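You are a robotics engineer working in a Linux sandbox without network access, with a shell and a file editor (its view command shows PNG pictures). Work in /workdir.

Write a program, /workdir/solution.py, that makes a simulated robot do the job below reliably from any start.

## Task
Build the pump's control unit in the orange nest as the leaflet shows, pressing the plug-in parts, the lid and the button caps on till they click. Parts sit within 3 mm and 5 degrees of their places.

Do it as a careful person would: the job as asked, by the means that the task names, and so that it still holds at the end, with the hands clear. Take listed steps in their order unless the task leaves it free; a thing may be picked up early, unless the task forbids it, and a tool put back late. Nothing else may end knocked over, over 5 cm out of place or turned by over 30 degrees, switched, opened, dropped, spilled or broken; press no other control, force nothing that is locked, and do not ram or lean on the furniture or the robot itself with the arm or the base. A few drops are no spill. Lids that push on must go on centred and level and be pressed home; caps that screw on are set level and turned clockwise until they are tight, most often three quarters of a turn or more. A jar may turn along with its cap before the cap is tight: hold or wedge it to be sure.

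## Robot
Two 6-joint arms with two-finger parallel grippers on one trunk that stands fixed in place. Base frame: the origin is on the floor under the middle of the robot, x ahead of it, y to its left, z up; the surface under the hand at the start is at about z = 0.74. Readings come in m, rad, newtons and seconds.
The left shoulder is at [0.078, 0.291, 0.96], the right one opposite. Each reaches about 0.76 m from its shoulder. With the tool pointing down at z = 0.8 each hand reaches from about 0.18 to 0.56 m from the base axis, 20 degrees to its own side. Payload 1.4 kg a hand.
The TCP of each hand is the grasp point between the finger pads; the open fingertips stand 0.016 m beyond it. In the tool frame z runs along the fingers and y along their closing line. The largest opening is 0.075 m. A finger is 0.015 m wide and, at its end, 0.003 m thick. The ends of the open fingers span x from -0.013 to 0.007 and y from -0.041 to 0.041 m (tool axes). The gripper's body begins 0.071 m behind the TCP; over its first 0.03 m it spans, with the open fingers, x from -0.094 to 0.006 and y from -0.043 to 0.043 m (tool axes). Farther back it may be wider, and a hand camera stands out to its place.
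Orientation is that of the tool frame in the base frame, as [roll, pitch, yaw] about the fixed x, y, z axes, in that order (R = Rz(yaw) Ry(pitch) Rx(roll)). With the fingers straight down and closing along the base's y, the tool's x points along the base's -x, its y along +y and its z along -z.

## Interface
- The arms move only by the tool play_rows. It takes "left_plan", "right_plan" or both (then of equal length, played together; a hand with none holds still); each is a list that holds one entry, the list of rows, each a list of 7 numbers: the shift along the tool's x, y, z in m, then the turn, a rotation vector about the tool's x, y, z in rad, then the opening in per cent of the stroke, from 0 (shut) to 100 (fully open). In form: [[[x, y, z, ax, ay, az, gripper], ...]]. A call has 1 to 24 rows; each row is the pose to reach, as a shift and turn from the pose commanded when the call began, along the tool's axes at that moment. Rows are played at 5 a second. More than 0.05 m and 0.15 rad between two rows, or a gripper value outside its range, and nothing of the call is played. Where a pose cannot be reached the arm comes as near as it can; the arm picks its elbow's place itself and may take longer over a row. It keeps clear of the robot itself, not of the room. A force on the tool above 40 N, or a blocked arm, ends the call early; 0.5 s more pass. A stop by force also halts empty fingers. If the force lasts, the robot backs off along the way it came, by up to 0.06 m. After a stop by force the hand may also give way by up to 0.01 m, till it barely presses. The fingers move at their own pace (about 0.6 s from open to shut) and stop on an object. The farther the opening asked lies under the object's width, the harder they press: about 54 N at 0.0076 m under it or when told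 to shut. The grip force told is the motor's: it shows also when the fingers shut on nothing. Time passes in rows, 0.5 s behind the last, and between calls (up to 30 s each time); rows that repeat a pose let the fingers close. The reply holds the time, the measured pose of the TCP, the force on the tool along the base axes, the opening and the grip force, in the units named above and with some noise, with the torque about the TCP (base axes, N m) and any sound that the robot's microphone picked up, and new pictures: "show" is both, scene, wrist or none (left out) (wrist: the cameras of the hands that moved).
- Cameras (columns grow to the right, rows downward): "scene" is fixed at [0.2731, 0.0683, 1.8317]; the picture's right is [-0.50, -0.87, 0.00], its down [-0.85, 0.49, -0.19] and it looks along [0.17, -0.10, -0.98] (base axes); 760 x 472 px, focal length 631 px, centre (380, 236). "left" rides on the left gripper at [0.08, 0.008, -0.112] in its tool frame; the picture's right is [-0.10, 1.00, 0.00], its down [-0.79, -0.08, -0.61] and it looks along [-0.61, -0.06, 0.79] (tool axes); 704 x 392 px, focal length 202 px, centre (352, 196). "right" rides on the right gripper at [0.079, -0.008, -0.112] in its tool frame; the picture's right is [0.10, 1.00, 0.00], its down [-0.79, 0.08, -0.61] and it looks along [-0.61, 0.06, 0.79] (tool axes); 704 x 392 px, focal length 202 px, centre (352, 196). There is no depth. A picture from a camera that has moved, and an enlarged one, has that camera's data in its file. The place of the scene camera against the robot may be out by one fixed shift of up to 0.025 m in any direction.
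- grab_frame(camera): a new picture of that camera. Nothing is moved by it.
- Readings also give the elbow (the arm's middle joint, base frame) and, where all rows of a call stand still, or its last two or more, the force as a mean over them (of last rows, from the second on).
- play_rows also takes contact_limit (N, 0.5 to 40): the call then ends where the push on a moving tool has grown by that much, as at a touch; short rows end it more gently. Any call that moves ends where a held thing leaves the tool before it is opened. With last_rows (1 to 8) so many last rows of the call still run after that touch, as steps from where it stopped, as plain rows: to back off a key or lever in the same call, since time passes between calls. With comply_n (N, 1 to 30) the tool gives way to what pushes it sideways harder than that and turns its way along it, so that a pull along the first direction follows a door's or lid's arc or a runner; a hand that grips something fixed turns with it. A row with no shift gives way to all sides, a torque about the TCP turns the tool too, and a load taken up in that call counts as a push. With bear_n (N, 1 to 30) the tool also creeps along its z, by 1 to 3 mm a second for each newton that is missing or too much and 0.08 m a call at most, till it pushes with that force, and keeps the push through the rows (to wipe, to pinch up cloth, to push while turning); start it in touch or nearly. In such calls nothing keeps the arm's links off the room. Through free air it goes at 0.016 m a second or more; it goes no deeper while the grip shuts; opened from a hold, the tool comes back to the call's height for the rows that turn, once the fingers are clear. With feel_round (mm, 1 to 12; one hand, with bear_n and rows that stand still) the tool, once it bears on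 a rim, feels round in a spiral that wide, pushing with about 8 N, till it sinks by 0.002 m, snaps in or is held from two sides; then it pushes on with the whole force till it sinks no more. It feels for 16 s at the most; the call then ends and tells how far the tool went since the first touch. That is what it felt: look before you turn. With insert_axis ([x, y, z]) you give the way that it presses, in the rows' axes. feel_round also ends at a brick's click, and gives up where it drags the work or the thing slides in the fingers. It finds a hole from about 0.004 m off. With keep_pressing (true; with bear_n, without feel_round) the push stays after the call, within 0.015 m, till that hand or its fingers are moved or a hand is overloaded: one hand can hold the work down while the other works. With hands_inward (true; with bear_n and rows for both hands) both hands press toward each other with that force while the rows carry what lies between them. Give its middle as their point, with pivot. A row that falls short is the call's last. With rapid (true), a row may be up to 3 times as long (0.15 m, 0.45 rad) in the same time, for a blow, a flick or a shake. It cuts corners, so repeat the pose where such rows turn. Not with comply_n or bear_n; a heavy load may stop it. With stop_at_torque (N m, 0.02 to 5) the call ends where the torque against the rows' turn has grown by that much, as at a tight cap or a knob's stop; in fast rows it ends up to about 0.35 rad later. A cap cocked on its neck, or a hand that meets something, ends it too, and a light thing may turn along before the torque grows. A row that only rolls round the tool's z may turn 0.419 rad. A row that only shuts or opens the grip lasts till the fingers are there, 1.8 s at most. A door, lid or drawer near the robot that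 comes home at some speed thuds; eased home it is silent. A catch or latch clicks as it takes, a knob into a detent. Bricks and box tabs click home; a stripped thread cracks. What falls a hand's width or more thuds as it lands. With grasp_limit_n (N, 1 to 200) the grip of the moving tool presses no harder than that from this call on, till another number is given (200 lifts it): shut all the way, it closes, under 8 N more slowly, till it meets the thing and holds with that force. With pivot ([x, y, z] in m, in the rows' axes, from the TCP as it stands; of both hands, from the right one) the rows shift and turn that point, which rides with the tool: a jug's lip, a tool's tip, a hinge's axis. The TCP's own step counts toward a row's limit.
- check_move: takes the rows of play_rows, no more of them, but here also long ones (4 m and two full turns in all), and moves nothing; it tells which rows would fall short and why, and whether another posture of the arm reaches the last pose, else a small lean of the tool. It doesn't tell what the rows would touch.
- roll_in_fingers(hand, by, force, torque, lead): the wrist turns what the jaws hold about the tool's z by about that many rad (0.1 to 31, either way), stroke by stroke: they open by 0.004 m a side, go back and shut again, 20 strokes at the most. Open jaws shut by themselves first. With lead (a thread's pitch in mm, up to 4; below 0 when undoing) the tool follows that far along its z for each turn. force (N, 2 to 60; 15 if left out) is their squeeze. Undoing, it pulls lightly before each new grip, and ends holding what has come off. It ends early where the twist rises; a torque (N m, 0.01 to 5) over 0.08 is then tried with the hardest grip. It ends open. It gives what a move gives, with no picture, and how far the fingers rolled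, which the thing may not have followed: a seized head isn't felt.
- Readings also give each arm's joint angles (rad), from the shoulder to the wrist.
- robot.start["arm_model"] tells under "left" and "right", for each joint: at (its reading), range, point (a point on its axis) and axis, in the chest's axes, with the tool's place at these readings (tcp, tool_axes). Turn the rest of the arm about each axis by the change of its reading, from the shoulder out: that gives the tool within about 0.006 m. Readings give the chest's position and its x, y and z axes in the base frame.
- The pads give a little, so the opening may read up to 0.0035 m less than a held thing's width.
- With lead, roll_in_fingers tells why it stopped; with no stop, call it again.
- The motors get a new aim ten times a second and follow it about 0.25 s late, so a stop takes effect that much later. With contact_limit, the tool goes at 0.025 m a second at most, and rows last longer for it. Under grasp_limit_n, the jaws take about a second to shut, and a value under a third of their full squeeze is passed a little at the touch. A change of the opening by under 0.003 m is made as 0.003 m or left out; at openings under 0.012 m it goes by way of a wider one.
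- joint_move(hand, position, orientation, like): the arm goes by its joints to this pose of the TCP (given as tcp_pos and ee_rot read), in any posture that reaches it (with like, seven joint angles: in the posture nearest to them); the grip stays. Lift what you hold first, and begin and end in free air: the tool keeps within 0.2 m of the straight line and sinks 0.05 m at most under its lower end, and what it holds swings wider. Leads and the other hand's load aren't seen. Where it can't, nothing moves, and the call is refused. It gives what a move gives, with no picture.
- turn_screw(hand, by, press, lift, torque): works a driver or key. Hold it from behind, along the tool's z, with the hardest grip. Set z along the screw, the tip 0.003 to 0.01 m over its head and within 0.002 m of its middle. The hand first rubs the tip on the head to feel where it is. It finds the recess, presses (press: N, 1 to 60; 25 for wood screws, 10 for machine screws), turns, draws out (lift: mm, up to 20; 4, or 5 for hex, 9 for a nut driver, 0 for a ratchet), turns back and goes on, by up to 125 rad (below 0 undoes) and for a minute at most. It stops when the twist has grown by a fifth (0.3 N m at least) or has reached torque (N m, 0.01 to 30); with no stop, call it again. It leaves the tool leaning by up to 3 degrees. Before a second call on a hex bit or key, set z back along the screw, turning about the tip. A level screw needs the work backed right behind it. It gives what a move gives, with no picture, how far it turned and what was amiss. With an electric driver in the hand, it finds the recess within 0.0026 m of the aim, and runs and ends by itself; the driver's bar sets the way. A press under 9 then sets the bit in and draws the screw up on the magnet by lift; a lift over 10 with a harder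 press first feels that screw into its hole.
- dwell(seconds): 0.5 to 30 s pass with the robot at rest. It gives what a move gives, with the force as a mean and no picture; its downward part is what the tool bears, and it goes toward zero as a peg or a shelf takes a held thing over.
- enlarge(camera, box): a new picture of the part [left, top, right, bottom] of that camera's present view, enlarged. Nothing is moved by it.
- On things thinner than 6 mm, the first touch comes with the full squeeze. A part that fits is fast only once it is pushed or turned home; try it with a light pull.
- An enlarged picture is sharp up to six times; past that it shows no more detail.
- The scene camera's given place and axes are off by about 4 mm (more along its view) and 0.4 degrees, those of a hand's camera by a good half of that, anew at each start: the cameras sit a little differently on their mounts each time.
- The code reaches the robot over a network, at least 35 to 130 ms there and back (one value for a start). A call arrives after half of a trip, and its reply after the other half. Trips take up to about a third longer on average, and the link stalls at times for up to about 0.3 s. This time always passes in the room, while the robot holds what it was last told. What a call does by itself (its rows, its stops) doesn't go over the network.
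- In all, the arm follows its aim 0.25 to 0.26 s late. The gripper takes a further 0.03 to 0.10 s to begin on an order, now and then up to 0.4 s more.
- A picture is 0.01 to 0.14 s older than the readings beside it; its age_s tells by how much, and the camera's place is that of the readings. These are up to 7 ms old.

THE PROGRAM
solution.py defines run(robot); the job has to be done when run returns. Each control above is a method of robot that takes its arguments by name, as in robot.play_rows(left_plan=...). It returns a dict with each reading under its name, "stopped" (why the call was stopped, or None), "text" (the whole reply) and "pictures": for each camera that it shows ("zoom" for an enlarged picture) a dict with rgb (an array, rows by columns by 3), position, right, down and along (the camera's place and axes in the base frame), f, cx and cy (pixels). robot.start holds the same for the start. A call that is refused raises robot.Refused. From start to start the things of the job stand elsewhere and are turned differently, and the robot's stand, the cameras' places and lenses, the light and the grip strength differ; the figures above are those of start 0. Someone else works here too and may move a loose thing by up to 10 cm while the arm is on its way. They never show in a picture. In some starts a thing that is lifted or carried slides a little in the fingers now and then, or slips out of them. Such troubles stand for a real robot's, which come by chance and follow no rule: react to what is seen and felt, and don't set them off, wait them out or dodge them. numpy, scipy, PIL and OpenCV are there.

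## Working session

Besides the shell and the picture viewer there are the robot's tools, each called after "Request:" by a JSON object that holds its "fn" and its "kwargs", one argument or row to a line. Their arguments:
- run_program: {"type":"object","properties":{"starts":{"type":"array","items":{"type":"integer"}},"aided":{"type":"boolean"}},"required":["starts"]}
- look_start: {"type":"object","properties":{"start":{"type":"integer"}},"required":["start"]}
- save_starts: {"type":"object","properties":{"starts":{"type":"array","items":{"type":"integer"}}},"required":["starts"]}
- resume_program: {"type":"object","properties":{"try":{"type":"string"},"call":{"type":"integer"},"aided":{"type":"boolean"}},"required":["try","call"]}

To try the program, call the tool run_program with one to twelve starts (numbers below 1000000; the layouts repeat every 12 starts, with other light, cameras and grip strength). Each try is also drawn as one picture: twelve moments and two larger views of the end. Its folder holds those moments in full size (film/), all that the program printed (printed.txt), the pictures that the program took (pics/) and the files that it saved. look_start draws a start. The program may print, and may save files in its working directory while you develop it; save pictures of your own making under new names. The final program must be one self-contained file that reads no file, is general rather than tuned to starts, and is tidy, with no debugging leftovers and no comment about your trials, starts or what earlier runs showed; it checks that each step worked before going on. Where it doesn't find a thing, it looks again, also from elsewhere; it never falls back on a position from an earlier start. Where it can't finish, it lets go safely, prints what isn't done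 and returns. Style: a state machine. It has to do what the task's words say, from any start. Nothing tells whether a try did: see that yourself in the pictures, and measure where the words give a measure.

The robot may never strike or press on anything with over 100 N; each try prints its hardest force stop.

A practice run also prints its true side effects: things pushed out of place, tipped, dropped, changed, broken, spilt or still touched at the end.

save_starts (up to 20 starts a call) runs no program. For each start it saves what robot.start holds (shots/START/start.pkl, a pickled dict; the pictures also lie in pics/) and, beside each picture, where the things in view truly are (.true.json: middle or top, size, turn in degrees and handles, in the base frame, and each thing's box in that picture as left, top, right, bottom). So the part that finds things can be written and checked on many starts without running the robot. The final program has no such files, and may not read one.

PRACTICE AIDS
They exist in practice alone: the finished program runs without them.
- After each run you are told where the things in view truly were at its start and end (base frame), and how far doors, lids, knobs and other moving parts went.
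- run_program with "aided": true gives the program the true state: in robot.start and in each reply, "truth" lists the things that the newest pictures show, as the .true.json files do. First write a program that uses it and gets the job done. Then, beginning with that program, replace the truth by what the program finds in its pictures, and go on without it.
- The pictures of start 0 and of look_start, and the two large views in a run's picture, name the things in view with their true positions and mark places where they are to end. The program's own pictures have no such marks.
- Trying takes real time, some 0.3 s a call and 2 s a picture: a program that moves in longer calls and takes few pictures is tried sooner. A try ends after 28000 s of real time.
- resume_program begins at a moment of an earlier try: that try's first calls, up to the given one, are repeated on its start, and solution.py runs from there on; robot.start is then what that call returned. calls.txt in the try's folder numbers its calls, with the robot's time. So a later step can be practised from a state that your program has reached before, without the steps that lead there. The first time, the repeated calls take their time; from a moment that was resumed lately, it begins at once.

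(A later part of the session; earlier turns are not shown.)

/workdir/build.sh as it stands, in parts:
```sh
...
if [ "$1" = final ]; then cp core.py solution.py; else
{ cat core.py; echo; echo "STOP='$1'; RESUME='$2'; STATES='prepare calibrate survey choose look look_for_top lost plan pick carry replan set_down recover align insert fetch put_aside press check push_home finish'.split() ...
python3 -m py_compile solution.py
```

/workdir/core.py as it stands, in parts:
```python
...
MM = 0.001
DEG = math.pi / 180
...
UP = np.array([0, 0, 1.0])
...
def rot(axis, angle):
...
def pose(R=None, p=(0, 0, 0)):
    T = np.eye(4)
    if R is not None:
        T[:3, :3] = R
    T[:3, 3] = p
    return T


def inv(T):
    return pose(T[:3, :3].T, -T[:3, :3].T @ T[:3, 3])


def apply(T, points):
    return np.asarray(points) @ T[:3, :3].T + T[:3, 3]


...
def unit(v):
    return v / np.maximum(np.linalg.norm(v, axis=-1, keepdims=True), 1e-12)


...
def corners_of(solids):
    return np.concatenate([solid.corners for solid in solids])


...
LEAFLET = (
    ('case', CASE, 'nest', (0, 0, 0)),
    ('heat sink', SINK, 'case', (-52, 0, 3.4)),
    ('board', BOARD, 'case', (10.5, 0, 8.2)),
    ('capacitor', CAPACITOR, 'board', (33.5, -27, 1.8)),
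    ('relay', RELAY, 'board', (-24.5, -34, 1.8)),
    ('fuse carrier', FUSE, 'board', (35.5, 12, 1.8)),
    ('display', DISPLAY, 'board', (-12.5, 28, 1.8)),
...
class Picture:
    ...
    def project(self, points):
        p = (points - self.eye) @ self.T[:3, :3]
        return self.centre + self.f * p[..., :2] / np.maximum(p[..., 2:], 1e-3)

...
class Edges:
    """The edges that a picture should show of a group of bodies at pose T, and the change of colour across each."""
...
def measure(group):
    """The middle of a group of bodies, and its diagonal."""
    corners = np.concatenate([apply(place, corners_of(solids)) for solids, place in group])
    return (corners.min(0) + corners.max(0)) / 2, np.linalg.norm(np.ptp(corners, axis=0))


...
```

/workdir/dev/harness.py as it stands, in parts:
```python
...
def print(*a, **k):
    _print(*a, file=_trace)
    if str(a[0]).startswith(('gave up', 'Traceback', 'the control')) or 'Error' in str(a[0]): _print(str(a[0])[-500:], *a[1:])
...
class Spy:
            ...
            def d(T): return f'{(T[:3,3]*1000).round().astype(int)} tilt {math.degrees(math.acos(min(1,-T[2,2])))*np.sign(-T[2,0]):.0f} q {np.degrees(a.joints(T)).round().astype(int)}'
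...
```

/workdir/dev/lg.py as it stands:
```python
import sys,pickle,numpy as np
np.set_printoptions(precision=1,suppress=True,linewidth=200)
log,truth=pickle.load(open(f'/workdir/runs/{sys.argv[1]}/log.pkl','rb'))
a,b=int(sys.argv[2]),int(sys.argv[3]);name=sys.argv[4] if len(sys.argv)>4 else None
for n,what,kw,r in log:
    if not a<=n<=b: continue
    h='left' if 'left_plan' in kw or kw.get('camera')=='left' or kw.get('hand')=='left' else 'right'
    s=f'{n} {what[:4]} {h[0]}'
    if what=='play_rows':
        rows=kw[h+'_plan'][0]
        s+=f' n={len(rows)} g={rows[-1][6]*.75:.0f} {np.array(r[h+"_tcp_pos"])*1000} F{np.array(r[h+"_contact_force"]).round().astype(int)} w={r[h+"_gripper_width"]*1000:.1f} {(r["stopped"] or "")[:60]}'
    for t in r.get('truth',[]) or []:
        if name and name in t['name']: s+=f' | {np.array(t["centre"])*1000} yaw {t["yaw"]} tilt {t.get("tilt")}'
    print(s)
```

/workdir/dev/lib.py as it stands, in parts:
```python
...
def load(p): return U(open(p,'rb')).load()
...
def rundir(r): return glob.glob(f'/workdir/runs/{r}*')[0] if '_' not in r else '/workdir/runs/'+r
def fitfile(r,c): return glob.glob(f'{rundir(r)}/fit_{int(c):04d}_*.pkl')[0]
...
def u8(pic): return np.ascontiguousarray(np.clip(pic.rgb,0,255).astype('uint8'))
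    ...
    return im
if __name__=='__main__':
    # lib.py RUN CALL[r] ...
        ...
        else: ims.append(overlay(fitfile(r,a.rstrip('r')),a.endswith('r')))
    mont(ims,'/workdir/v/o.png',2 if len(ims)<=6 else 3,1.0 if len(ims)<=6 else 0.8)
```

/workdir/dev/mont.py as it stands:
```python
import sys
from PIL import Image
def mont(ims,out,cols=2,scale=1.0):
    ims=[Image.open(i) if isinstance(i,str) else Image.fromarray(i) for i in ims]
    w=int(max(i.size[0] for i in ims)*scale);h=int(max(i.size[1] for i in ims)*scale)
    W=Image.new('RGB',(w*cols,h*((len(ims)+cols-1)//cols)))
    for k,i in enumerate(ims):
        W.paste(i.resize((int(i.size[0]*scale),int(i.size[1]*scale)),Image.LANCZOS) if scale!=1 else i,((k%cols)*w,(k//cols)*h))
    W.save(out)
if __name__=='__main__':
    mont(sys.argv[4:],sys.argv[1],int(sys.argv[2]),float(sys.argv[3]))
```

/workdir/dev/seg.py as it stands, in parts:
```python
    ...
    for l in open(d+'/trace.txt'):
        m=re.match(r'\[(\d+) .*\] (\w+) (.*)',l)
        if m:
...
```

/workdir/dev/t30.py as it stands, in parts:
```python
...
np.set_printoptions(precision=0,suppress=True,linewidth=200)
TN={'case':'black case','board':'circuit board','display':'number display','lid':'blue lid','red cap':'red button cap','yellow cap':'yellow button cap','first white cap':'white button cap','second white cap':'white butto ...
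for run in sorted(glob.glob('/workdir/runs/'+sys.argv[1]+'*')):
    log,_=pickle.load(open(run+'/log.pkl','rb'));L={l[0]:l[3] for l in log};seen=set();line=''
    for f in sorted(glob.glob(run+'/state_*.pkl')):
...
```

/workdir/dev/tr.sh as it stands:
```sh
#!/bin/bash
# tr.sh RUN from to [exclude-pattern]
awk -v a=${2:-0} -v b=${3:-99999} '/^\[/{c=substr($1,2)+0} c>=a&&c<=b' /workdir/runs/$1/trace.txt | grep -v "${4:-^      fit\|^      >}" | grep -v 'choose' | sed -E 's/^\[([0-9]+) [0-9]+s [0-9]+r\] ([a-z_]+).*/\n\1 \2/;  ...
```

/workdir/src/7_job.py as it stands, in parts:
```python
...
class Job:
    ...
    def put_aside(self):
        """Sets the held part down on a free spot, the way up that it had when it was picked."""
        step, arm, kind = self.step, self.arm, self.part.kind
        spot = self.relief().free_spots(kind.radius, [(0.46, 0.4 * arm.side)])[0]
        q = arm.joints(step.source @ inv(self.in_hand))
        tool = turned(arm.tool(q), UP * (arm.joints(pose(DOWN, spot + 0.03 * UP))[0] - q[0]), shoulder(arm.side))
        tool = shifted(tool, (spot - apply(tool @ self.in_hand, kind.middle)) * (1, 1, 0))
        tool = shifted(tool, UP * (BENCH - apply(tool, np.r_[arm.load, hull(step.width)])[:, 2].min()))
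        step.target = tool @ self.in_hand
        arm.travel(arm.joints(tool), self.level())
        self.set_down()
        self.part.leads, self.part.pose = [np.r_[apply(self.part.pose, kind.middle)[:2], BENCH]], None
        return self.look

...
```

```bash
cd /workdir; python3 dev/lg.py 024_start29 644 654 lid | cut -c1-130; python3 dev/lg.py 024_start29 696 703 lid| cut -c1-130; python3 dev/lg.py 024_start30 892 899 lid| cut -c1-130;  python3 dev/lg.py 024_start31 541 547 lid| cut -c1-130; W=600 dev/tr.sh 024_start29 634 701;  W=600 dev/tr.sh 024_start31 529 552; W=600 dev/tr.sh 024_start32 707 727
```

```text
644 play l n=7 g=0 [595.2 153.6 830.2] F[-2  0 -1] w=47.1  | [583. 149. 798.] yaw -90.0 tilt 1
645 play l n=7 g=0 [595.  153.3 829. ] F[1 0 0] w=47.1  | [583. 149. 797.] yaw -90.0 tilt 1
646 play l n=7 g=0 [595.2 153.4 832.5] F[ 2  0 -1] w=47.1  | [583. 149. 800.] yaw -90.0 tilt 1
647 enla l | [583. 149. 800.] yaw -90.0 tilt 1
648 play l n=7 g=0 [596.  153.  823.3] F[-2  0  0] w=47.1  | [584. 149. 792.] yaw -90.0 tilt 1
649 play l n=6 g=0 [595.7 153.6 822.7] F[0 0 4] w=47.1  | [584. 149. 791.] yaw -90.0 tilt 1
650 play l n=9 g=0 [595.  153.6 821.5] F[-3  1 10] w=47.1  | [584. 149. 791.] yaw -90.0 tilt 1
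651 play l n=9 g=0 [594.7 153.6 820.2] F[-3  1 15] w=47.1  | [585. 149. 791.] yaw -90.0 tilt 1
652 enla l | [585. 149. 791.] yaw -90.0 tilt 1
653 enla l | [585. 149. 791.] yaw -90.0 tilt 0
654 play l n=11 g=0 [597.  152.6 823.7] F[-2 -1 -1] w=47.1  | [585. 149. 792.] yaw -90.0 tilt 0
696 play l n=7 g=0 [597.2 151.6 831.1] F[ 0  1 -1] w=47.1  | [585. 148. 798.] yaw -90.0 tilt 0
697 play l n=7 g=0 [597.5 152.1 829.4] F[ 1 -1  0] w=47.1  | [585. 148. 797.] yaw -90.0 tilt 0
698 play l n=7 g=0 [594.4 152.3 827. ] F[ 2  0 -2] w=47.1  | [583. 149. 794.] yaw -90.0 tilt 0
699 play l n=7 g=0 [596.4 152.6 827.6] F[-1  1 -1] w=47.1  | [585. 149. 795.] yaw -90.0 tilt 0
700 play l n=7 g=0 [596.5 152.4 828.5] F[ 1 -1  0] w=47.1  | [585. 149. 796.] yaw -90.0 tilt 0
701 enla l | [585. 149. 796.] yaw -90.0 tilt 0
702 play l n=7 g=0 [596.5 152.3 822.9] F[0 1 1] w=47.1  | [585. 149. 791.] yaw -90.0 tilt 0
703 play l n=7 g=0 [596.4 153.1 822.3] F[-1  2  4] w=47.1  | [585. 149. 791.] yaw -90.0 tilt 0
892 play r n=7 g=0 [542.6 -41.6 836.8] F[ 1  1 -1] w=46.9  | [531. -47. 798.] yaw -90.0 tilt 1
893 enla r | [531. -47. 798.] yaw -90.0 tilt 1
894 play r n=7 g=0 [543.8 -41.6 836.7] F[-2  0 -1] w=46.9  | [532. -47. 798.] yaw -90.0 tilt 1
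895 enla r | [532. -47. 798.] yaw -90.0 tilt 1
896 play r n=7 g=0 [543.8 -41.  829.3] F[-3 -2  2] w=46.9  | [532. -47. 791.] yaw -90.0 tilt 0
897 play r n=6 g=0 [543.7 -41.  828.1] F[-1 -1  4] w=46.9  | [532. -47. 791.] yaw -90.0 tilt 0
898 play r n=8 g=0 [543.2 -40.5 826.2] F[-3 -2  9] w=46.9  | [532. -47. 791.] yaw -90.0 tilt 0
899 play r n=8 g=0 [543.5 -40.7 824.7] F[-1 -2 16] w=46.9  | [532. -47. 791.] yaw -90.0 tilt 0
541 play l n=7 g=0 [548.8  96.2 839.1] F[-1  1  6] w=29.2  | [534.  99. 807.] yaw -90.0 tilt 2
542 play l n=7 g=0 [549.4  95.9 837.3] F[-1  1  6] w=29.2  | [534.  99. 806.] yaw -90.0 tilt 1
543 play l n=7 g=0 [549.4  95.  836.3] F[-2  0  5] w=29.2  | [534.  99. 806.] yaw -89.0 tilt 0
544 play l n=7 g=0 [548.5  95.5 838.5] F[3 0 7] w=29.2  | [534.  99. 807.] yaw -89.0 tilt 1
545 enla l | [534.  99. 807.] yaw -89.0 tilt 1
546 play l n=7 g=0 [547.9  93.7 831.7] F[-1  0 10] w=29.2  | [532.  97. 803.] yaw -89.0 tilt 2
547 play l n=5 g=0 [548.9  97.7 821.5] F[-3  1  7] w=29.2  | [533. 100. 792.] yaw -90.0 tilt 1
|634 align; off [-1.8 -15.8 0.2] [-4.1 0.7 -0.4] gap 38.0; off [0.2 0.7 0.0] [-0.6 -0.2 0.0] gap 9.7
647 insert; lowered [2.3 3.9 6.8] [-0.0 -0.2 -0.0]; pressed 7; pressed 13; pressed 19; borne [0.5 2.1 3.8] [-0.9 0.2 0.0]; seen [0.3 2.8 3.4] [-0.4 0.1 -0.0]
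655 align; off [-0.4 -1.5 0.0] [-1.3 0.5 0.1] gap 15.1; off [1.4 0.9 0.0] [-0.1 0.2 -0.2] gap 7.4; off [-0.6 1.1 0.0] [0. 0.6 0.0] gap 7.1; off [1.1 1.2 0.0] [-0.3 0.4 -0.1] gap 6.7; off [-0.1 1.2 0.0] [0.2 0.3 0.0] gap 6.9
701 insert; lowered [0.6 5.0 6.2] [0.8 0.2 0.1]; pressed 7; pressed 13; pressed 19; pressed 25; borne [-0.9 1.1 1.9] [-0.4 0.3 0.2]; seen [-1.0 2.2 1.3] [0.7 0.2 0.2]|
|529 align; off [-10.3 -18.8 0.6] [-5.2 1.3 -0.1] gap 44.2; off [0.2 2.5 0.0] [-2.0 1.2 0.4] gap 18.1; off [1. -0.0 0.0] [-1.4 0.4 0.5] gap 16.0
545 insert; lowered [4.6 4.6 15.6] [-1.0 -1.5 0.8]; pressed 7; pressed 13; pressed 19; borne [-2.6 5.8 2.0] [-1.4 -0.0 -0.3]; seen [0.7 5.8 5.7] [-1.0 0.1 -0.5]
552 align; off [-3.7 1.8 0.0] [-1.7 2.3 -0.5] gap 6.1; off [-0.9 2.2 0.0] [0.1 1.1 -0.3] gap 3.9; off [1.9 4.7 -0.0] [0.6 -0.4 -0.1] gap -0.2; off [0.7 0.6 -0.] [0.2 -0.1 0.3] gap -3.4|
|707 align; off [-2.2 -14.9 0.3] [-3.6 1.8 -0.2] gap 36.4; off [0.6 4.1 0.1] [-1.1 0.9 -0.4] gap 21.7; off [3.6 5.9 0.1] [0.1 -1.8 -0.3] gap 16.8; off [4.2 5.8 0.1] [-0.6 -1.1 -0.1] gap 16.3; off [1.1 2.9 0.1] [0.3 0. 0.4] gap 22.5; off [5.1 6.8 0.1] [-2.8 -1.2 -0.2] gap 19.8
727 insert; lowered [7.2 13.8 19.0] [-1.6 -1.9 -0.2]; pressed 7; pressed 13; pressed 19; borne [7.9 14.2 9.3] [-1.6 0.2 -0.9]; seen [6.3 10.3 21.3] [-9.0 2.0 -0.8]|
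```

```bash
cd /workdir; for p in "d cap" "w cap" "first" "second"; do echo "== $p"; W=330 python3 dev/seg.py "$p" 024 | sed -E 's/ q \[[^]]*\]//; s/[0-9]+ (align|insert|press|check)/\1/g; s/align insert //; s/ press check/ ck/'; done
```

```text
== d cap
24 l16 0 off(0.6,-0.2 t-0.0,-0.2 y-0.9) low(-1.3,0.3,0.6) SNAP13 borne(0.8,-0.2,-2.6 t-0,-0) ck (0.0,0.1,1.2 s0.71) plan
25 l16 0 off(-0.1,0.5 t0.0,0.1 y-1.4) low(-1.1,0.6,4.8) SNAP13 borne(0.0,0.2,-2.3 t0,-0) ck (0.0,-0.1,0.8 s0.70) plan
26 r16 25 off(-0.2,0.5 t-0.1,0.4 y-0.1) low(0.9,-1.6,3.4) SNAP13 borne(-0.3,-0.8,-3.1 t-0,1) ck (0.1,-0.1,1.0 s0.67) plan
27 l16 0 off(-0.9,-0.2 t-0.2,-0.2 y-3.2) low(-0.2,-1.5,4.1) borne(1.3,-2.3,-0.3 t-1,-0) seen(-1.8,-0.7,4.8 t-1,0) ck (-0.3,0.0,-3.3 s0.17) lost
28 l16 0 off(0.1,0.6 t0.1,-0.1 y0.8) low(0.0,-1.0,0.8) SNAP13 borne(1.7,-1.4,-2.3 t-1,-0) ck (-0.2,0.1,1.7 s0.70) plan
31 l16 0 off(-0.0,0.2 t-0.3,0.0 y3.9) low(2.1,-0.7,3.7) SNAP13 borne(3.4,-1.1,-3.9 t-1,-0) ck (0.0,0.0,1.1 s0.74) plan
33 l16 25 off(-0.6,0.1 t0.5,0.1 y6.6) low(0.1,-0.6,4.3) SNAP13 borne(0.4,-1.6,-1.9 t0,0) ck (-0.1,0.0,1.2 s0.68) plan
34 l16 0 off(-0.5,0.0 t-1.1,0.1 y-4.7) low(-0.8,0.2,4.9) SNAP13 borne(3.3,0.1,-1.5 t-0,-0) ck (-0.1,-0.1,1.1 s0.69) plan
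35 l16 0 off(0.3,0.6 t0.9,0.0 y2.5) low(0.9,-0.7,2.9) SNAP7 borne(1.7,-1.0,-2.7 t0,-0) ck (-0.3,0.2,1.8 s0.70) plan
== w cap
24 l16 0 off(-0.3,-0.0 t0.1,0.9 y-4.2) low(-1.0,0.1,3.7) SNAP7 borne(0.4,0.2,-2.5 t1,0) ck (-0.1,-0.1,1.0 s0.79) plan
25 l16 -2 off(-0.7,-0.0 t0.3,0.6 y2.8) low(-0.8,0.1,1.3) SNAP13 borne(3.4,-0.1,-2.3 t-0,0) ck (0.1,-0.0,0.8 s0.81) plan
26 r16 20 off(0.1,0.2 t-0.2,0.6 y0.4) low(0.3,0.0,1.3) SNAP13 borne(-0.7,0.6,-2.0 t-1,1) ck (-0.0,-0.1,1.0 s0.72) plan
27 l16 0 off(-0.2,-0.3 t-1.2,-0.9 y-1.2) low(1.4,-1.4,3.0) SNAP7 borne(3.3,-1.5,-3.5 t-2,-1) ck (-0.3,0.1,1.5 s0.76) plan
28 l16 0 off(-0.1,0.1 t0.0,0.3 y3.1) low(-0.0,-0.8,1.2) SNAP13 borne(2.6,-1.0,-2.2 t-1,0) ck (-0.3,0.1,1.5 s0.78) plan
31 l16 0 off(0.5,-0.5 t-0.6,0.1 y-1.8) low(-0.7,0.2,3.1) SNAP13 borne(3.1,0.4,-3.8 t0,-1) ck (-0.1,-0.1,1.1 s0.77) plan
33 r16 57 off(-0.8,0.2 t-0.5,0.1 y4.3) low(-1.3,2.2,4.6) STOP: the arm was blocked;  STOP: the arm was blocked;  borne(4.0,6.3,5.6 t0,-3) seen(6.0,3.7,6.1 t0,-3) align insert off(0.1,-0.5 t0.3,-0.1 y1.5) low(0.8,0.6,4.4) STOP: the arm was blocked;  STOP: the arm was blocked;  STOP: the arm was blocked;  borne(
34 l16 0 off(0.6,0.3 t-0.4,-0.4 y1.9) low(1.8,-0.3,2.7) SNAP7 borne(3.9,-0.6,-3.6 t-1,-1) ck (-0.0,-0.0,1.0 s0.79) plan
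35 l16 0 off(0.1,0.4 t0.3,0.0 y1.8) low(-0.1,-0.1,3.0) SNAP13 borne(3.3,-1.3,-3.8 t-0,-0) ck (-0.1,0.1,1.3 s0.76) plan
== first
24 l16 0 off(-0.3,0.6 t-0.2,0.2 y-2.1) low(-0.1,-0.0,4.4) SNAP13 borne(0.7,0.9,-1.9 t0,-0) ck (-0.1,-0.0,1.1 s0.84) plan
26 r16 -10 off(0.6,0.6 t0.6,-0.3 y1.4) low(-0.4,-0.5,4.2) SNAP13 borne(-1.7,0.4,-2.3 t1,1) ck (0.1,0.0,1.0 s0.81) plan
27 l16 0 off(-0.3,-0.5 t0.7,0.3 y-1.5) low(-0.1,-2.0,1.1) borne(1.7,-2.6,-4.2 t-0,-0) seen(-1.1,-1.8,2.4 t-0,-1) ck (-0.4,0.0,-4.0 s0.25) lost
28 l16 1 off(-0.2,-0.2 t0.6,0.2 y0.9) low(1.4,-0.4,1.9) SNAP13 borne(2.5,-0.4,-1.4 t-0,-0) ck (-0.2,0.0,1.4 s0.84) plan
31 l16 0 off(-0.2,0.2 t0.7,-0.1 y-3.9) low(-0.5,-0.2,4.5) SNAP7 borne(0.1,0.7,-0.8 t2,-0) ck (-0.1,-0.0,1.0 s0.85) plan
33 l16 0 off(-0.2,-0.0 t-0.1,0.2 y1.1) low(-1.7,0.1,1.0) SNAP13 borne(0.7,0.3,-2.0 t1,-0) ck (-0.2,-0.0,1.3 s0.84) plan
34 l16 0 off(0.7,-0.2 t-0.5,0.1 y4.2) low(1.8,-2.0,0.6) borne(2.8,-2.4,-2.4 t-2,-0) seen(-0.1,-2.3,1.3 t-2,-0) ck (-0.3,0.0,-2.8 s0.12) lost
35 l16 -10 off(0.2,0.1 t-0.3,0.2 y-0.6) low(-0.2,2.8,-0.5) borne(-2.3,4.6,-5.3 t1,1) seen(0.4,3.1,-0.8 t1,0) ck (0.5,0.4,-1.8 s0.31) lost
== second
24 r16 25 off(0.6,0.1 t0.3,0.2 y2.5) low(-0.3,2.2,5.3) SNAP13 borne(-2.7,2.7,-3.0 t0,1) ck (-0.5,-0.0,1.5 s0.91) 777 finish
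25 r16 -15 off(0.6,0.3 t0.3,-0.5 y1.0) low(0.2,1.2,0.0) SNAP19 borne(-5.1,1.8,-11.8 t1,1) ck (0.3,-0.0,1.6 s0.78) 906 finish
26 r16 -5 off(0.1,0.4 t0.3,-0.3 y-1.8) low(-1.4,0.5,2.5) SNAP7 borne(-2.6,0.4,-4.2 t1,1) ck (0.2,-0.0,0.9 s0.84) 782 finish
27 r16 -25 off(0.7,0.4 t-0.1,0.9 y1.9) low(0.7,-0.1,5.7) borne(-1.5,3.5,-7.1 t0,2) seen(0.1,-0.1,1.4 t-1,2) press STOP: the arm was blocked;  check (0.3,0.3,2.2 s0.66) 929 push_home check (-0.1,0.5,3.2 s0.83) 945 push_home STOP: the arm was blocked ( check (-0.1,0.6,2.9 s0.82) 964 push_home STOP: the ar
28 r16 57 off(0.1,0.8 t0.5,-1.7 y2.0) low(-0.6,1.9,8.2) borne(-3.4,1.2,1.0 t0,-1) seen(2.8,1.7,9.8 t1,-2) align insert off(-0.2,0.6 t0.2,-1.8 y-2.0) low(-2.7,1.6,8.2) STOP: the arm was blocked;  borne(-2.3,1.6,8.1 t-0,-4) seen(-1.9,1.5,10.5 t0,-3) align insert off(-4.1,0.4 t0.8,1.9 y1.4) low(-7.9,0.2,4
31 l16 -10 off(0.3,-0.7 t-0.2,-0.1 y4.9) low(0.3,-3.7,1.9) borne(-1.1,-4.4,-2.0 t-1,0) seen(0.2,-2.7,2.6 t-1,-0) ck (-0.1,-0.4,2.2 s0.84) 839 push_home SNAP12 check (0.1,-0.1,1.1 s0.84) 872 finish
33 l16 0 off(-0.1,0.2 t-0.6,0.4 y-6.8) low(-0.8,-1.4,2.4) SNAP13 borne(2.5,-1.9,-5.8 t-1,-1) ck (-0.5,-0.1,1.6 s0.84) 1013 finish
34 r16 56 off(0.5,0.1 t0.3,0.5 y1.6) low(-1.2,1.3,4.7) STOP: the arm was blocked;  borne(2.0,2.2,1.6 t1,-1) seen(2.8,0.7,2.9 t2,-1) press STOP: the arm was blocked;  STOP: the arm was blocked;  check (0.1,0.1,2.1 s0.48) 854 push_home STOP: the arm was blocked ( check (0.2,0.3,-2.7 s0.22) lost
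35 l16 0 off(0.0,0.5 t0.2,0.3 y-0.1) low(1.2,-0.5,2.3) SNAP13 borne(2.2,-1.4,-5.5 t-1,-0) ck (0.2,0.1,0.9 s0.84) 901 finish
```

```bash
cd /workdir; grep -n "\] plan yellow" runs/024_start33/trace.txt | head -3; W=250 dev/tr.sh 024_start33 740 775 | head -8;  W=250 dev/tr.sh 024_start34 785 815 | head -8; for s in 27:red 27:first 34:first 35:first; do grep "\] insert ${s#*:}" runs/024_start${s%:*}/trace.txt; done
```

```text
528:[758 1449s 1722r] plan yellow cap
533:[763 1462s 1734r] plan yellow cap
|749 insert; lowered [0.0 -0.6 4.3] [0.2 0.0 6.5]; pressed 7; pressed 13 True; borne [0.3 -1.6 -1.8] [0.1 0.2 6.4] True
752 press, 756 check|red cap: check [-0.0 0.0 1.2] [-0.1 0.2 0.] 0.6 True
758 plan; right w=16 [719 -168 757] tilt 50 q [10 75 48 7 8 6] -> bench up=1.0 [334 -6 757] tilt 50 q [47 31 143 -45 0 -1]
758 pick, 763 plan; right w=16 [719 -167 757] tilt 50 q [10 74 48 6 4 2] -> bench up=1.0 [334 -6 757] tilt 50 q [47 31 143 -45 0 -1]
763 pick, 773 carry|, 
|785 look, 785 survey|gave up: too many surveys for the first white cap|not done (too many surveys for the first white cap): first white cap, second white cap
788 plan; right w=16 [636 28 757] tilt 50 q [25 78 39 17 26 22] -> bench up=1.0 [334 -6 757] tilt 50 q [47 32 142 -44 -1 -2]
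788 pick, 802 lost, 804 look, 806 plan; right w=16 [636 28 757] tilt 50 q [24 80 36 20 28 25] -> bench up=1.0 [334 -6 757] tilt 50 q [47 32 142 -44 -1 -2]
806 pick, 808 plan; right w=16 [635 28 757] tilt 50 q [26 74 49 9 18 14] -> bench up=1.0 [334 -6 757] tilt 50 q [47 32 142 -44 -1 -2]
808 pick, 810 plan; right w=16 [636 28 757] tilt 50 q [26 74 48 10 18 15] -> bench up=1.0 [334 -6 757] tilt 50 q [47 32 142 -44 -1 -2]
810 pick, 813 plan; right w=16 [636 27 757] tilt 50 q [26 75 47 10 19 15] -> bench up=1.0 [334 -6 757] tilt 50 q [47 32 142 -44 -1 -2]
813 pick|, 
[583 1144s 1458r] insert red cap
[784 1500s 1845r] insert first white cap
[709 1386s 1703r] insert first white cap
[742 1427s 1764r] insert first white cap
```

```bash
cd /workdir; W=250 dev/tr.sh 024_start33 773 782 | head -5; python3 dev/lg.py 024_start27 583 594 "red b" | cut -c1-120;  python3 dev/lg.py 024_start35 742 752 "white b" | cut -c1-170; python3 dev/lg.py 024_start34 709 719 "white b" | cut -c1-170; cd dev; python3 lib.py 024_start27 583 588 594 024_start35 742 747 753
```

```text
|773 carry, 776 replan; right w=16 [726 -166 757] tilt 57 q [11 72 58 -9 4 2] -> SEAT [499 166 814] tilt 57 q [53 61 65 2 -30 -22]
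776 carry, 778 align; off [-10.8 -5.5 0.0] [-2.5 -6.1 0.3] gap 27.5; off [-1.0 -0.4 -0.0] [-0.3 -1.3 0.4] gap 5.3; off [-0.7 0.2 -0.] [-0.4 0.1 4.2] gap 7.5|
583 enla l | [502. 147. 819.] yaw -2.0 tilt 1
584 play l n=7 g=0 [496.1 138.7 823.7] F[-1  0  3] w=14.8  | [499. 149. 811.] yaw -2.0 tilt 0
585 play l n=5 g=0 [496.  137.6 822.8] F[ 1 -1  7] w=14.8  | [499. 149. 811.] yaw -2.0 tilt 0
586 play l n=7 g=0 [495.8 137.2 820.7] F[ 0 -1 13] w=14.8  | [499. 149. 810.] yaw -2.0 tilt 0
587 play l n=7 g=0 [495.2 136.8 819.2] F[ 0  0 19] w=14.8  | [499. 149. 810.] yaw -2.0 tilt 0
588 enla l | [499. 149. 810.] yaw -2.0 tilt 0
589 play l n=7 g=0 [495.1 136.7 817.4] F[-1  0 22] w=14.8  | [499. 149. 810.] yaw -2.0 tilt 0
590 play l n=7 g=0 [493.3 137.8 814.3] F[-1  0 27] w=14.8  | [499. 149. 810.] yaw -3.0 tilt 1
591 play l n=12 g=0 [496.5 138.3 823.9] F[2 0 4] w=14.8  | [500. 149. 811.] yaw -3.0 tilt 1
592 play l n=4 g=25 [494.9 138.4 819.9] F[-1  0  0] w=24.9  | [495. 158. 805.] yaw 1.0 tilt 90
593 play l n=7 g=25 [494.1 138.7 841.4] F[0 0 0] w=24.9  | [495. 158. 805.] yaw 1.0 tilt 90
594 play l n=4 g=75 [494.5 138.7 843.3] F[ 1  0 -1] w=74.5  | [495. 158. 805.] yaw 1.0 tilt 90
742 enla l | [ 672. -148.  746.] yaw 144.0 tilt 0 | [504. 136. 825.] yaw 132.0 tilt 3
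743 play l n=7 g=0 [501.8 143.4 829.7] F[0 1 0] w=14.4  | [ 672. -148.  746.] yaw 144.0 tilt 0 | [500. 138. 812.] yaw 132.0 tilt 2
744 play l n=7 g=0 [500.4 142.5 827. ] F[1 0 7] w=14.4  | [ 672. -148.  746.] yaw 144.0 tilt 0 | [500. 138. 811.] yaw 132.0 tilt 2
745 play l n=8 g=0 [500.1 142.8 825.8] F[ 1  0 12] w=14.4  | [ 672. -148.  746.] yaw 144.0 tilt 0 | [500. 138. 810.] yaw 132.0 tilt 2
746 play l n=8 g=0 [499.5 142.7 824.8] F[ 1  0 17] w=14.4  | [ 672. -148.  746.] yaw 144.0 tilt 0 | [500. 139. 810.] yaw 132.0 tilt 3
747 enla l | [ 672. -148.  746.] yaw 144.0 tilt 0 | [500. 139. 810.] yaw 132.0 tilt 3
748 play l n=7 g=0 [500.6 143.5 818.7] F[ 1  1 20] w=14.7  | [ 672. -148.  746.] yaw 144.0 tilt 0 | [502. 139. 806.] yaw 139.0 tilt 39
749 play l n=8 g=0 [500.  144.5 815.5] F[ 0 -1 28] w=14.7  | [ 672. -148.  746.] yaw 144.0 tilt 0 | [503. 139. 806.] yaw 140.0 tilt 43
750 play l n=13 g=0 [504.2 144.4 821.8] F[ 0 -2  3] w=14.7  | [ 672. -148.  746.] yaw 144.0 tilt 0 | [503. 139. 806.] yaw 140.0 tilt 43
751 play l n=4 g=25 [502.8 143.9 821.6] F[0 0 1] w=24.6  | [ 672. -148.  746.] yaw 144.0 tilt 0 | [502. 138. 807.] yaw 139.0 tilt 42
752 play l n=7 g=25 [501.2 144.3 842.8] F[0 0 0] w=24.6  | [ 672. -148.  746.] yaw 144.0 tilt 0 | [500. 139. 807.] yaw 147.0 tilt 39
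709 enla l | [503.  87. 826.] yaw -106.0 tilt 2 | [639.  36. 746.] yaw 42.0 tilt 0
710 play l n=7 g=0 [496.   94.4 821.7] F[-1  1  0] w=14.8  | [500.  89. 811.] yaw -106.0 tilt 1 | [639.  36. 746.] yaw 42.0 tilt 0
711 play l n=6 g=0 [495.6  93.7 820.9] F[2 0 6] w=14.8  | [500.  89. 811.] yaw -106.0 tilt 1 | [639.  36. 746.] yaw 42.0 tilt 0
712 play l n=7 g=0 [495.6  93.9 819.8] F[ 1 -1 12] w=14.8  | [500.  89. 810.] yaw -106.0 tilt 1 | [639.  36. 746.] yaw 42.0 tilt 0
713 play l n=7 g=0 [495.2  93.6 818.8] F[ 1  1 17] w=14.8  | [500.  89. 810.] yaw -106.0 tilt 1 | [639.  36. 746.] yaw 42.0 tilt 0
714 enla l | [500.  89. 810.] yaw -106.0 tilt 1 | [639.  36. 746.] yaw 42.0 tilt 0
715 play l n=7 g=0 [494.7  93.2 817.9] F[ 1  0 23] w=14.8  | [500.  89. 810.] yaw -106.0 tilt 1 | [639.  36. 746.] yaw 42.0 tilt 0
716 play l n=7 g=0 [493.8  94.4 815.1] F[-1  0 26] w=14.8  | [500.  89. 810.] yaw -106.0 tilt 2 | [639.  36. 746.] yaw 42.0 tilt 0
717 play l n=12 g=0 [497.1  93.7 821.8] F[-1  0  0] w=14.8  | [501.  89. 811.] yaw -106.0 tilt 1 | [639.  36. 746.] yaw 42.0 tilt 0
718 play l n=4 g=25 [496.9  93.7 821.5] F[-1  0  0] w=24.6  | [499.  99. 805.] yaw 178.0 tilt 90 | [639.  36. 746.] yaw 42.0 tilt 0
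719 play l n=7 g=25 [496.8  94.8 843.2] F[0 0 0] w=24.6  | [499.  99. 805.] yaw 178.0 tilt 90 | [639.  36. 746.] yaw 42.0 tilt 0Traceback (most recent call last):
  File "/workdir/dev/lib.py", line 39, in <module>
    else: ims.append(overlay(fitfile(r,a.rstrip('r')),a.endswith('r')))
                             ~~~~~~~^^^^^^^^^^^^^^^^^
  File "/workdir/dev/lib.py", line 15, in fitfile
    def fitfile(r,c): return glob.glob(f'{rundir(r)}/fit_{int(c):04d}_*.pkl')[0]
                             ~~~~~~~~~~~~~~~~~~~~~~~~~~~~~~~~~~~~~~~~~~~~~~~~^^^
IndexError: list index out of range
```

```bash
cd /workdir/dev; ls ../runs/024_start27/fit_05[6-9]* ../runs/024_start35/fit_07[2-5]* ../runs/024_start34/fit_0{69,70,71}* | xargs -n1 basename | tr '\n' ' '; cat > hs.py <<'E'
# hs.py RUN a b : in-hand and station fits over calls a..b
from lib import *
import re
r,a,b=sys.argv[1],int(sys.argv[2]),int(sys.argv[3])
for f in sorted(glob.glob(rundir(r)+'/state_*.pkl')):
    c=int(f[-8:-4])
    if a<=c<=b:
        job,name,_,_=load(f)
        if job.in_hand is not None: print(c,name,'in_hand',job.in_hand[:3,3]*1000,np.degrees(Rotation.from_matrix(job.in_hand[:3,:3]@inv(job.step.grip)[:3,:3].T).as_rotvec()),'grip',inv(job.step.grip)[:3,3]*1000)
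for f in sorted(glob.glob(rundir(r)+'/fit_*.pkl')):
    c=int(os.path.basename(f)[4:8])
    if a<=c<=b:
        pic,fs=load(f);s=f'{c}'
        for x in fs:
            if x[7]=='see_station': s+=f' | st{len(x[0])} {(x[6][0][:3,3]-(job.nest[:3,3] if len(x[0])>1 else x[1][:3,3]))*1000} {x[6][1]:.2f}'
            if x[7]=='see_held': s+=f' | held d{(x[6][0]-x[1])[:3,3]*1000} {x[6][1]:.2f}'
        print(s[:260])
E
python3 hs.py 024_start27 560 590;  python3 hs.py 024_start34 685 715; python3 hs.py 024_start35 715 748
```

```text
fit_0568_align.pkl fit_0570_align.pkl fit_0575_align.pkl fit_0583_align.pkl fit_0588_insert.pkl fit_0595_check.pkl fit_0693_carry.pkl fit_0694_align.pkl fit_0706_align.pkl fit_0709_align.pkl fit_0714_insert.pkl fit_0725_carry.pkl fit_0726_align.pkl fit_0733_align.pkl fit_0735_align.pkl fit_0742_align.pkl fit_0747_insert.pkl fit_0754_check.pkl 583 insert in_hand [ 1.37 -0.58 19.37] [0.14 0.24 0.  ] grip [ 0.99 -0.67 19.93]
588 press in_hand [ 1.72 -0.51 18.9 ] [0.34 0.39 0.01] grip [ 0.99 -0.67 19.93]
568 | st3 [0.9  0.6  0.84] 0.68 | st1 [-0.06  0.04  0.04] 0.74 | held d[0.06 0.27 0.37] 0.52 | held d[-0.47  1.02  1.39] 0.52 | held d[-0.81 -1.27  0.55] 0.51 | held d[-0.22 -2.3  -2.23] 0.34
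570 | st3 [ 0.74 -0.08  0.53] 0.70 | st1 [-0.06  0.03  0.02] 0.74 | held d[-0.01 -0.04 -0.09] 0.54 | held d[ 0.    0.   -0.03] 0.53 | held d[-0.97 -1.86 -0.55] 0.53 | held d[-0.01  1.35  0.29] 0.54
575 | st3 [0.48 0.46 0.13] 0.72 | st1 [-0.05  0.05  0.06] 0.75 | held d[ 0.02 -0.22 -0.39] 0.54 | held d[-0.83 -2.21 -0.92] 0.54 | held d[-0.31  3.24  8.2 ] 0.33 | held d[-0.72 -0.15 -0.43] 0.53
583 | st3 [0.49 0.09 0.17] 0.70 | st1 [-0.05  0.06  0.05] 0.75 | held d[0.06 0.42 0.76] 0.49 | held d[0.38 1.39 2.39] 0.50 | held d[-0.36 -0.3   2.32] 0.50 | held d[-0.28  1.85 -0.5 ] 0.32
588 | st3 [-1.23 -3.03 -4.62] 0.70 | st1 [-0.03  0.01 -0.01] 0.74 | held d[0.09 0.35 0.47] 0.54 | held d[-0.26  0.62  2.07] 0.55 | held d[-0.12  2.96  1.58] 0.40 | held d[0.57 2.7  2.47] 0.56
690 carry in_hand [ 1.56  0.   18.85] [ 0.   -0.27  0.  ] grip [ 2.5   0.   18.43]
693 align in_hand [-0.27 -1.03 21.73] [0. 0. 0.] grip [-0.27 -1.03 21.73]
709 insert in_hand [-0.49 -1.08 22.12] [-0.04 -0.01  0.  ] grip [-0.27 -1.03 21.73]
714 press in_hand [ 0.14 -1.06 20.85] [ 0.3  -0.52 -0.01] grip [-0.27 -1.03 21.73]
693 | held d[-1.8  -1.06 -2.88] 0.59 | held d[-1.23 -3.41 -6.27] 0.46 | held d[-2.1  -2.96 -6.31] 0.46 | held d[-3.07 -3.01 -4.18] 0.59
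694 | st3 [1.81 0.78 0.97] 0.81 | st1 [-0.02  0.01  0.  ] 0.80 | held d[-0.11 -0.15 -0.44] 0.59 | held d[-1.67 -3.23 -6.69] 0.46 | held d[-0.04  0.2  -0.35] 0.59 | held d[-0.76 -1.27 -0.63] 0.60
706 | st3 [1.67 0.46 1.24] 0.80 | st1 [ 0. -0.  0.] 0.82 | held d[-0.01  0.02  0.04] 0.57 | held d[-1.06 -1.9   0.04] 0.57 | held d[-2.8  -4.23 -8.73] 0.56 | held d[-3.27 -5.17 -8.87] 0.56
709 | st3 [1.46 1.06 0.78] 0.79 | st1 [ 0.01  0.   -0.01] 0.82 | held d[-0.03 -0.04  0.01] 0.57 | held d[-2.64 -3.58 -2.17] 0.55 | held d[-1.07 -2.01 -0.1 ] 0.57 | held d[-2.52 -5.17 -3.  ] 0.37
714 | st3 [-0.41 -0.72 -2.03] 0.82 | st1 [-0.  0. -0.] 0.84 | held d[0.33 0.58 1.26] 0.61
722 carry in_hand [-6.52  0.   22.69] [0.   0.24 0.  ] grip [-5.73  0.   19.08]
725 align in_hand [-10.34  -0.89  26.61] [0. 0. 0.] grip [-10.34  -0.89  26.61]
742 insert in_hand [-10.6   -0.89  27.27] [-0.05  0.41 -0.01] grip [-10.34  -0.89  26.61]
747 press in_hand [-10.28  -0.99  26.76] [0.47 0.32 0.07] grip [-10.34  -0.89  26.61]
725 | held d[-2.26 -2.29 -4.51] 0.55 | held d[-1.38  1.44  1.35] 0.37 | held d[-1.73  0.    4.05] 0.32 | held d[-1.61 -0.29 -1.07] 0.41
726 | st3 [0.82 0.24 1.13] 0.77 | st1 [-0.03  0.03  0.01] 0.79 | held d[-0.06 -0.23 -0.76] 0.52 | held d[-1.8  -1.54 -1.15] 0.26 | held d[-2.69 -3.38 -1.64] 0.50 | held d[-1.59 -0.95 -2.45] 0.26
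733 | st3 [1.45 1.12 1.03] 0.78 | st1 [-0.03  0.01  0.01] 0.79 | held d[-0.05  0.   -0.2 ] 0.56 | held d[-2.06 -1.34 -1.27] 0.42 | held d[-1.3   0.16  0.1 ] 0.42 | held d[-3.17 -3.56 -1.88] 0.44
735 | st3 [0.84 0.33 0.93] 0.77 | st1 [-0.02  0.01 -0.02] 0.78 | held d[-0.06 -0.08 -0.04] 0.57 | held d[ -3.35  -5.34 -11.31] 0.41 | held d[ -3.96  -6.4  -11.53] 0.41 | held d[ -3.21  -4.72 -11.12] 0.41
742 | st3 [0.97 0.27 1.53] 0.79 | st1 [-0.03  0.01 -0.  ] 0.80 | held d[0.1  0.16 0.31] 0.60 | held d[ -3.6   -5.69 -13.83] 0.44 | held d[ -3.45  -5.17 -13.54] 0.44 | held d[-2.71 -2.62 -0.47] 0.47
747 | st3 [-1.75 -1.33 -2.38] 0.80 | st1 [-0.   -0.02 -0.02] 0.81 | held d[0.05 0.27 0.54] 0.60
```

```bash
cd /workdir/dev; cat > crop2.py <<'E'
# crop2.py [RUN] CALL ...: enlarged view of the held part, raw | overlay of the first see_held fit
from lib import *
ims=[];r=None
for a in sys.argv[1:]:
    if '_' in a: r=a;continue
    pic,fs=load(fitfile(r,a));f=next(x for x in fs if x[7]=='see_held');T=f[6][0]
    uv=pic.project(apply(T,corners_of(f[0][0][0])));c=(uv.min(0)+uv.max(0))/2;h=np.ptp(uv,axis=0).max()*0.95
    k=350/(2*h);M=np.array([[k,0,175-k*c[0]],[0,k,175-k*c[1]]])
    im=cv2.warpAffine(u8(pic),M,(350,350),flags=cv2.INTER_CUBIC);im2=im.copy()
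    for u in Edges(f[0],T,pic,f[2],measure(f[0])[1]/70).uv: cv2.circle(im2,tuple(((u-c)*k+175).astype(int)),1,(0,255,0),-1)
    for u in Edges([(f[2][0][0],np.eye(4))],f[2][0][1],pic,[(f[0][0][0],T)],0.001).uv: cv2.circle(im2,tuple(((u-c)*k+175).astype(int)),1,(255,0,255),-1)
    cv2.putText(im,f'{r[-2:]} {a} {f[6][1]:.2f}',(4,14),0,0.45,(255,255,0),1,cv2.LINE_AA)
    ims.append(np.hstack([im,im2]))
mont(ims,'/workdir/v/o.png',2,1.0)
E
python3 crop2.py 024_start27 583 024_start34 693 709 024_start35 725 742 024_start24 $(grep "\] insert red" ../runs/024_start24/trace.txt | sed -E 's/\[([0-9]+).*/\1/')
```

```text
(no output)
```

View /workdir/v/o.png

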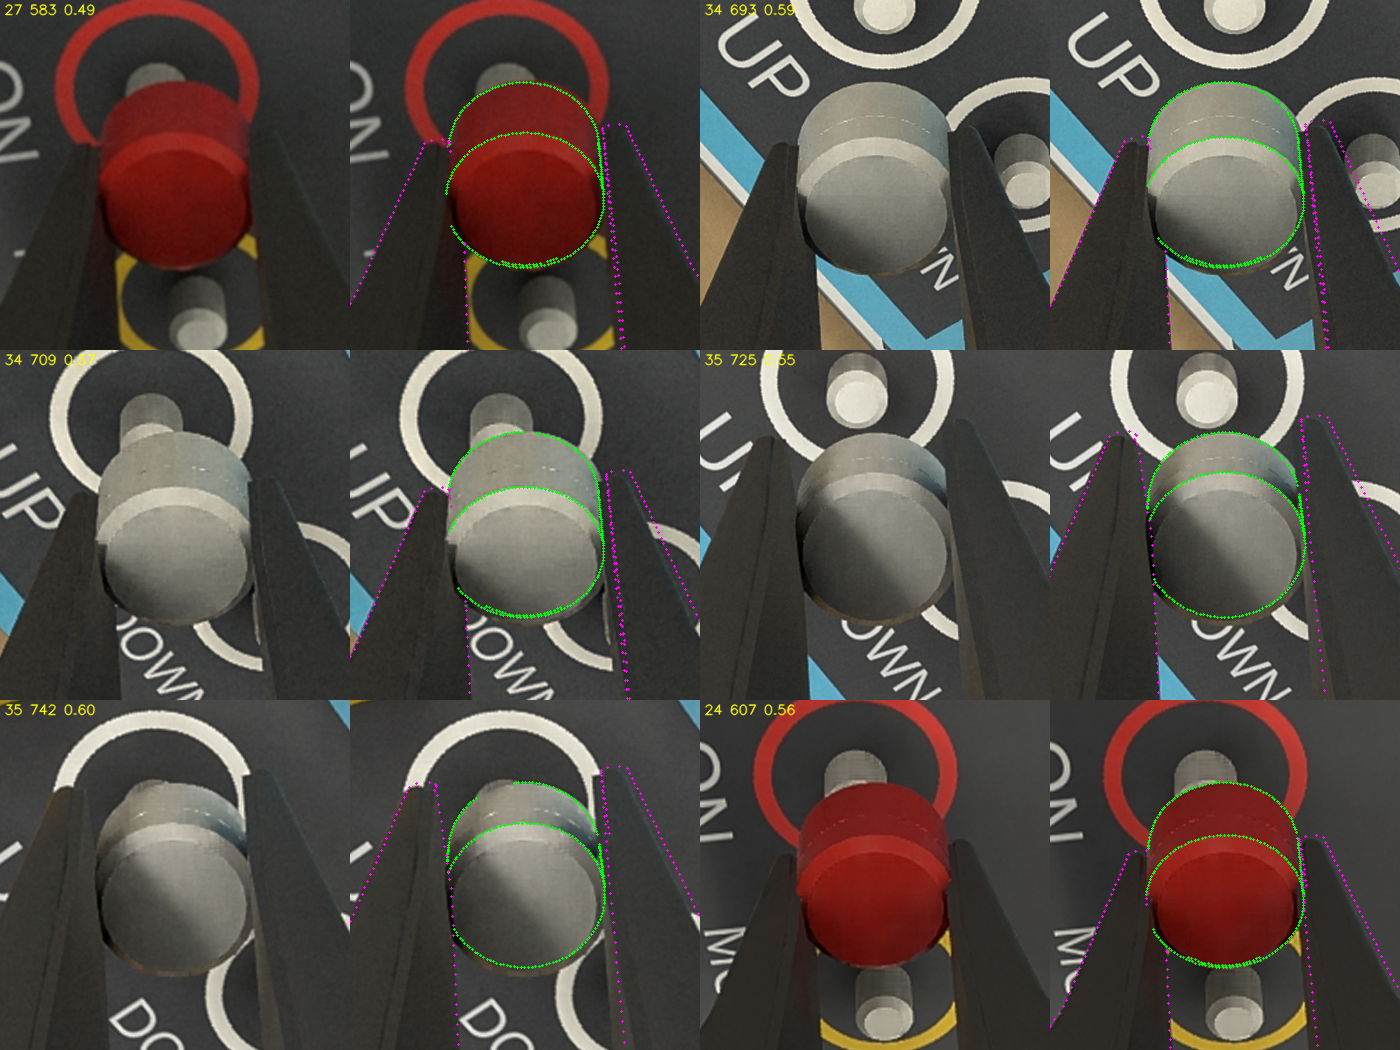

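```bash
cd /workdir/dev; cat > held.py <<'E'
# dataset of held-part pictures with truth -> v/held_RUN.pkl ; report errors along / across the sight
from lib import *
import re,multiprocessing as mp
NESTS={0:(.52,.1),3:(.52,.1),4:(.52,.1),7:(.52,.1),10:(.52,.1),1:(.52,.05),2:(.52,0),5:(.57,.15),6:(.52,-.05),8:(.57,.05),9:(.52,.15),11:(.52,.15)}
TN={'case':'black case','heat sink':'heat sink','board':'circuit board','capacitor':'capacitor','relay':'relay','fuse carrier':'fuse carrier','display':'number display','lid':'blue lid','red cap':'red button cap','yellow cap':'yellow button cap','first white cap':'white button cap','second white cap':'white button cap'}
MID={'case':(0,0,9.65),'heat sink':(0,0,16),'board':(0,0,14),'capacitor':(0,0,15),'relay':(0,0,12),'fuse carrier':(0,0,9.6),'display':(0,0,17),'lid':(0,9,23)}
KIND={s[0]:s[1] for s in LEAFLET}
def gather(d):
    s=int(d.split('start')[1]);N=pose(rot('z',-90*DEG),(*NESTS[s%12],0.7484))
    log={l[0]:l[3] for l in pickle.load(open(d+'/log.pkl','rb'))[0]}
    marks=[(int(m[1]),m[2],m[3].strip()) for m in (re.match(r'\[(\d+) .*\] (\w+) (.*)',l) for l in open(d+'/trace.txt')) if m]
    out=[]
    for f in sorted(glob.glob(d+'/fit_*_align.pkl')):
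        c=int(os.path.basename(f)[4:8]);name=[m for m in marks if m[0]<c][-1][2]
        c0=[m[0] for m in marks if m[0]<c and m[1]=='carry'][-1]
        pic,fs=load(f);st=[x for x in fs if x[7]=='see_station' and (len(x[0])>1 or name=='case')];h=[x for x in fs if x[7]=='see_held']
        if not st or not h: continue
        S=max(st,key=lambda x:x[6][1])[6][0];T0=h[0][1]
        ts=[apply(S@inv(N),np.array(t['centre'])) for t in log[c].get('truth',[]) if t['name']==TN[name]]
        if not ts: continue
        t=min(ts,key=lambda t:np.linalg.norm(t-T0[:3,3]))
        job=load(f'{d}/state_{c0:04d}.pkl')[0]
        out.append(dict(s=s,c=c,c0=c0,name=name,pic=pic,T0=T0,T=h[0][6][0],share=h[0][6][1],others=h[0][2],axes=h[0][5],true=t,picked=h[0][2][0][1]@job.in_hand if job.in_hand is not None else T0))
    return out
def err(e,T):
    m=apply(T,np.array(MID.get(e['name'],(0,0,6)))*MM);sight=unit(m-e['pic'].eye);d=(m-e['true'])/MM
    side=unit(np.cross(sight,UP));return np.array([d@sight,d@np.cross(side,sight),d@side])
def group(n): return 'white cap' if 'white' in n else n
def report(D,Ts):
    for n in dict.fromkeys(group(s[0]) for s in LEAFLET):
        E=np.array([[*err(e,T)] for e,T in zip(D,Ts) if group(e['name'])==n])
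        if len(E): print(f'{n:13s} n={len(E):3d} median {np.median(E,0)} sd {E.std(0)} depth range {np.percentile(E[:,0],[2,10,90,98])}')
if __name__=='__main__':
    with mp.Pool(2) as p: D=sum(p.map(gather,sorted(glob.glob(f'/workdir/runs/{sys.argv[1]}_*'))),[])
    pickle.dump(D,open(f'/workdir/v/held_{sys.argv[1]}.pkl','wb'))
    print('fitted');report(D,[e['T'] for e in D]);print('as picked');report(D,[e['picked'] for e in D])
E
python3 held.py 024
```

```text
fitted
case          n= 30 median [-0.68  0.2  -0.07] sd [1.22 1.31 0.54] depth range [-4.8  -1.4   0.08  0.4 ]
heat sink     n= 59 median [ 0.12 -0.23 -0.15] sd [3.39 4.69 2.29] depth range [-9.4  -1.6   1.18  8.62]
board         n= 70 median [-0.18  0.42  0.19] sd [0.47 0.36 0.59] depth range [-0.98 -0.66  0.37  0.81]
capacitor     n= 42 median [ 1.17 -0.23  0.13] sd [0.45 0.7  0.61] depth range [0.19 0.55 1.6  1.86]
relay         n= 43 median [ 0.14 -0.18 -0.04] sd [1.24 0.56 0.52] depth range [-1.26 -1.    2.18  3.33]
fuse carrier  n= 35 median [ 0.97 -0.46 -0.12] sd [1.23 0.77 0.65] depth range [-1.34 -0.67  2.34  3.28]
display       n= 56 median [ 1.24 -0.09  0.22] sd [0.57 0.49 1.04] depth range [-0.04  0.2   1.69  2.15]
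lid           n= 51 median [-0.86 -0.21  0.26] sd [3.42 1.62 1.33] depth range [-14.17  -3.84   1.49   3.2 ]
red cap       n= 30 median [ 0.67  0.16 -0.03] sd [1.44 0.34 0.52] depth range [-0.67 -0.18  3.25  3.98]
yellow cap    n= 26 median [0.6  0.07 0.34] sd [9.02 0.96 0.47] depth range [-18.98 -18.73   3.17   4.41]
white cap     n= 60 median [ 0.03 -0.12 -0.12] sd [5.33 1.16 0.75] depth range [-9.21 -6.76  7.97  8.73]
as picked
case          n= 30 median [-2.14  1.37 -0.34] sd [1.82 1.38 1.03] depth range [-7.49 -5.13 -1.35 -1.19]
heat sink     n= 59 median [ 0.16 -0.32 -0.43] sd [3.29 4.91 2.28] depth range [-10.72  -3.25   3.41   6.08]
board         n= 70 median [0.05 0.41 0.03] sd [0.67 0.82 0.6 ] depth range [-1.17 -0.81  0.82  1.47]
capacitor     n= 42 median [ 0.13 -0.64 -0.09] sd [1.69 0.8  0.58] depth range [-2.07 -1.72  2.    4.32]
relay         n= 43 median [ 1.98 -0.27 -0.3 ] sd [0.85 0.63 0.5 ] depth range [0.25 0.4  2.45 3.  ]
fuse carrier  n= 35 median [ 1.34 -0.94 -0.01] sd [1.31 0.68 0.73] depth range [-1.7  -0.96  2.26  2.66]
display       n= 56 median [ 1.36 -0.43 -0.14] sd [0.86 0.89 0.66] depth range [-0.74  0.09  2.15  2.83]
lid           n= 51 median [-0.61 -0.43 -0.06] sd [3.7  1.8  1.39] depth range [-14.1   -4.23   2.27   3.83]
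red cap       n= 30 median [ 1.13 -0.04 -0.41] sd [2.31 0.75 0.44] depth range [-4.34 -0.13  5.13  5.54]
yellow cap    n= 26 median [ 1.07 -0.71 -0.13] sd [4.86 1.16 0.55] depth range [-9.63 -9.27  2.85  3.88]
white cap     n= 60 median [-0.47  0.12 -0.54] sd [4.56 1.15 0.99] depth range [-11.66  -8.76   3.16   3.95]
```

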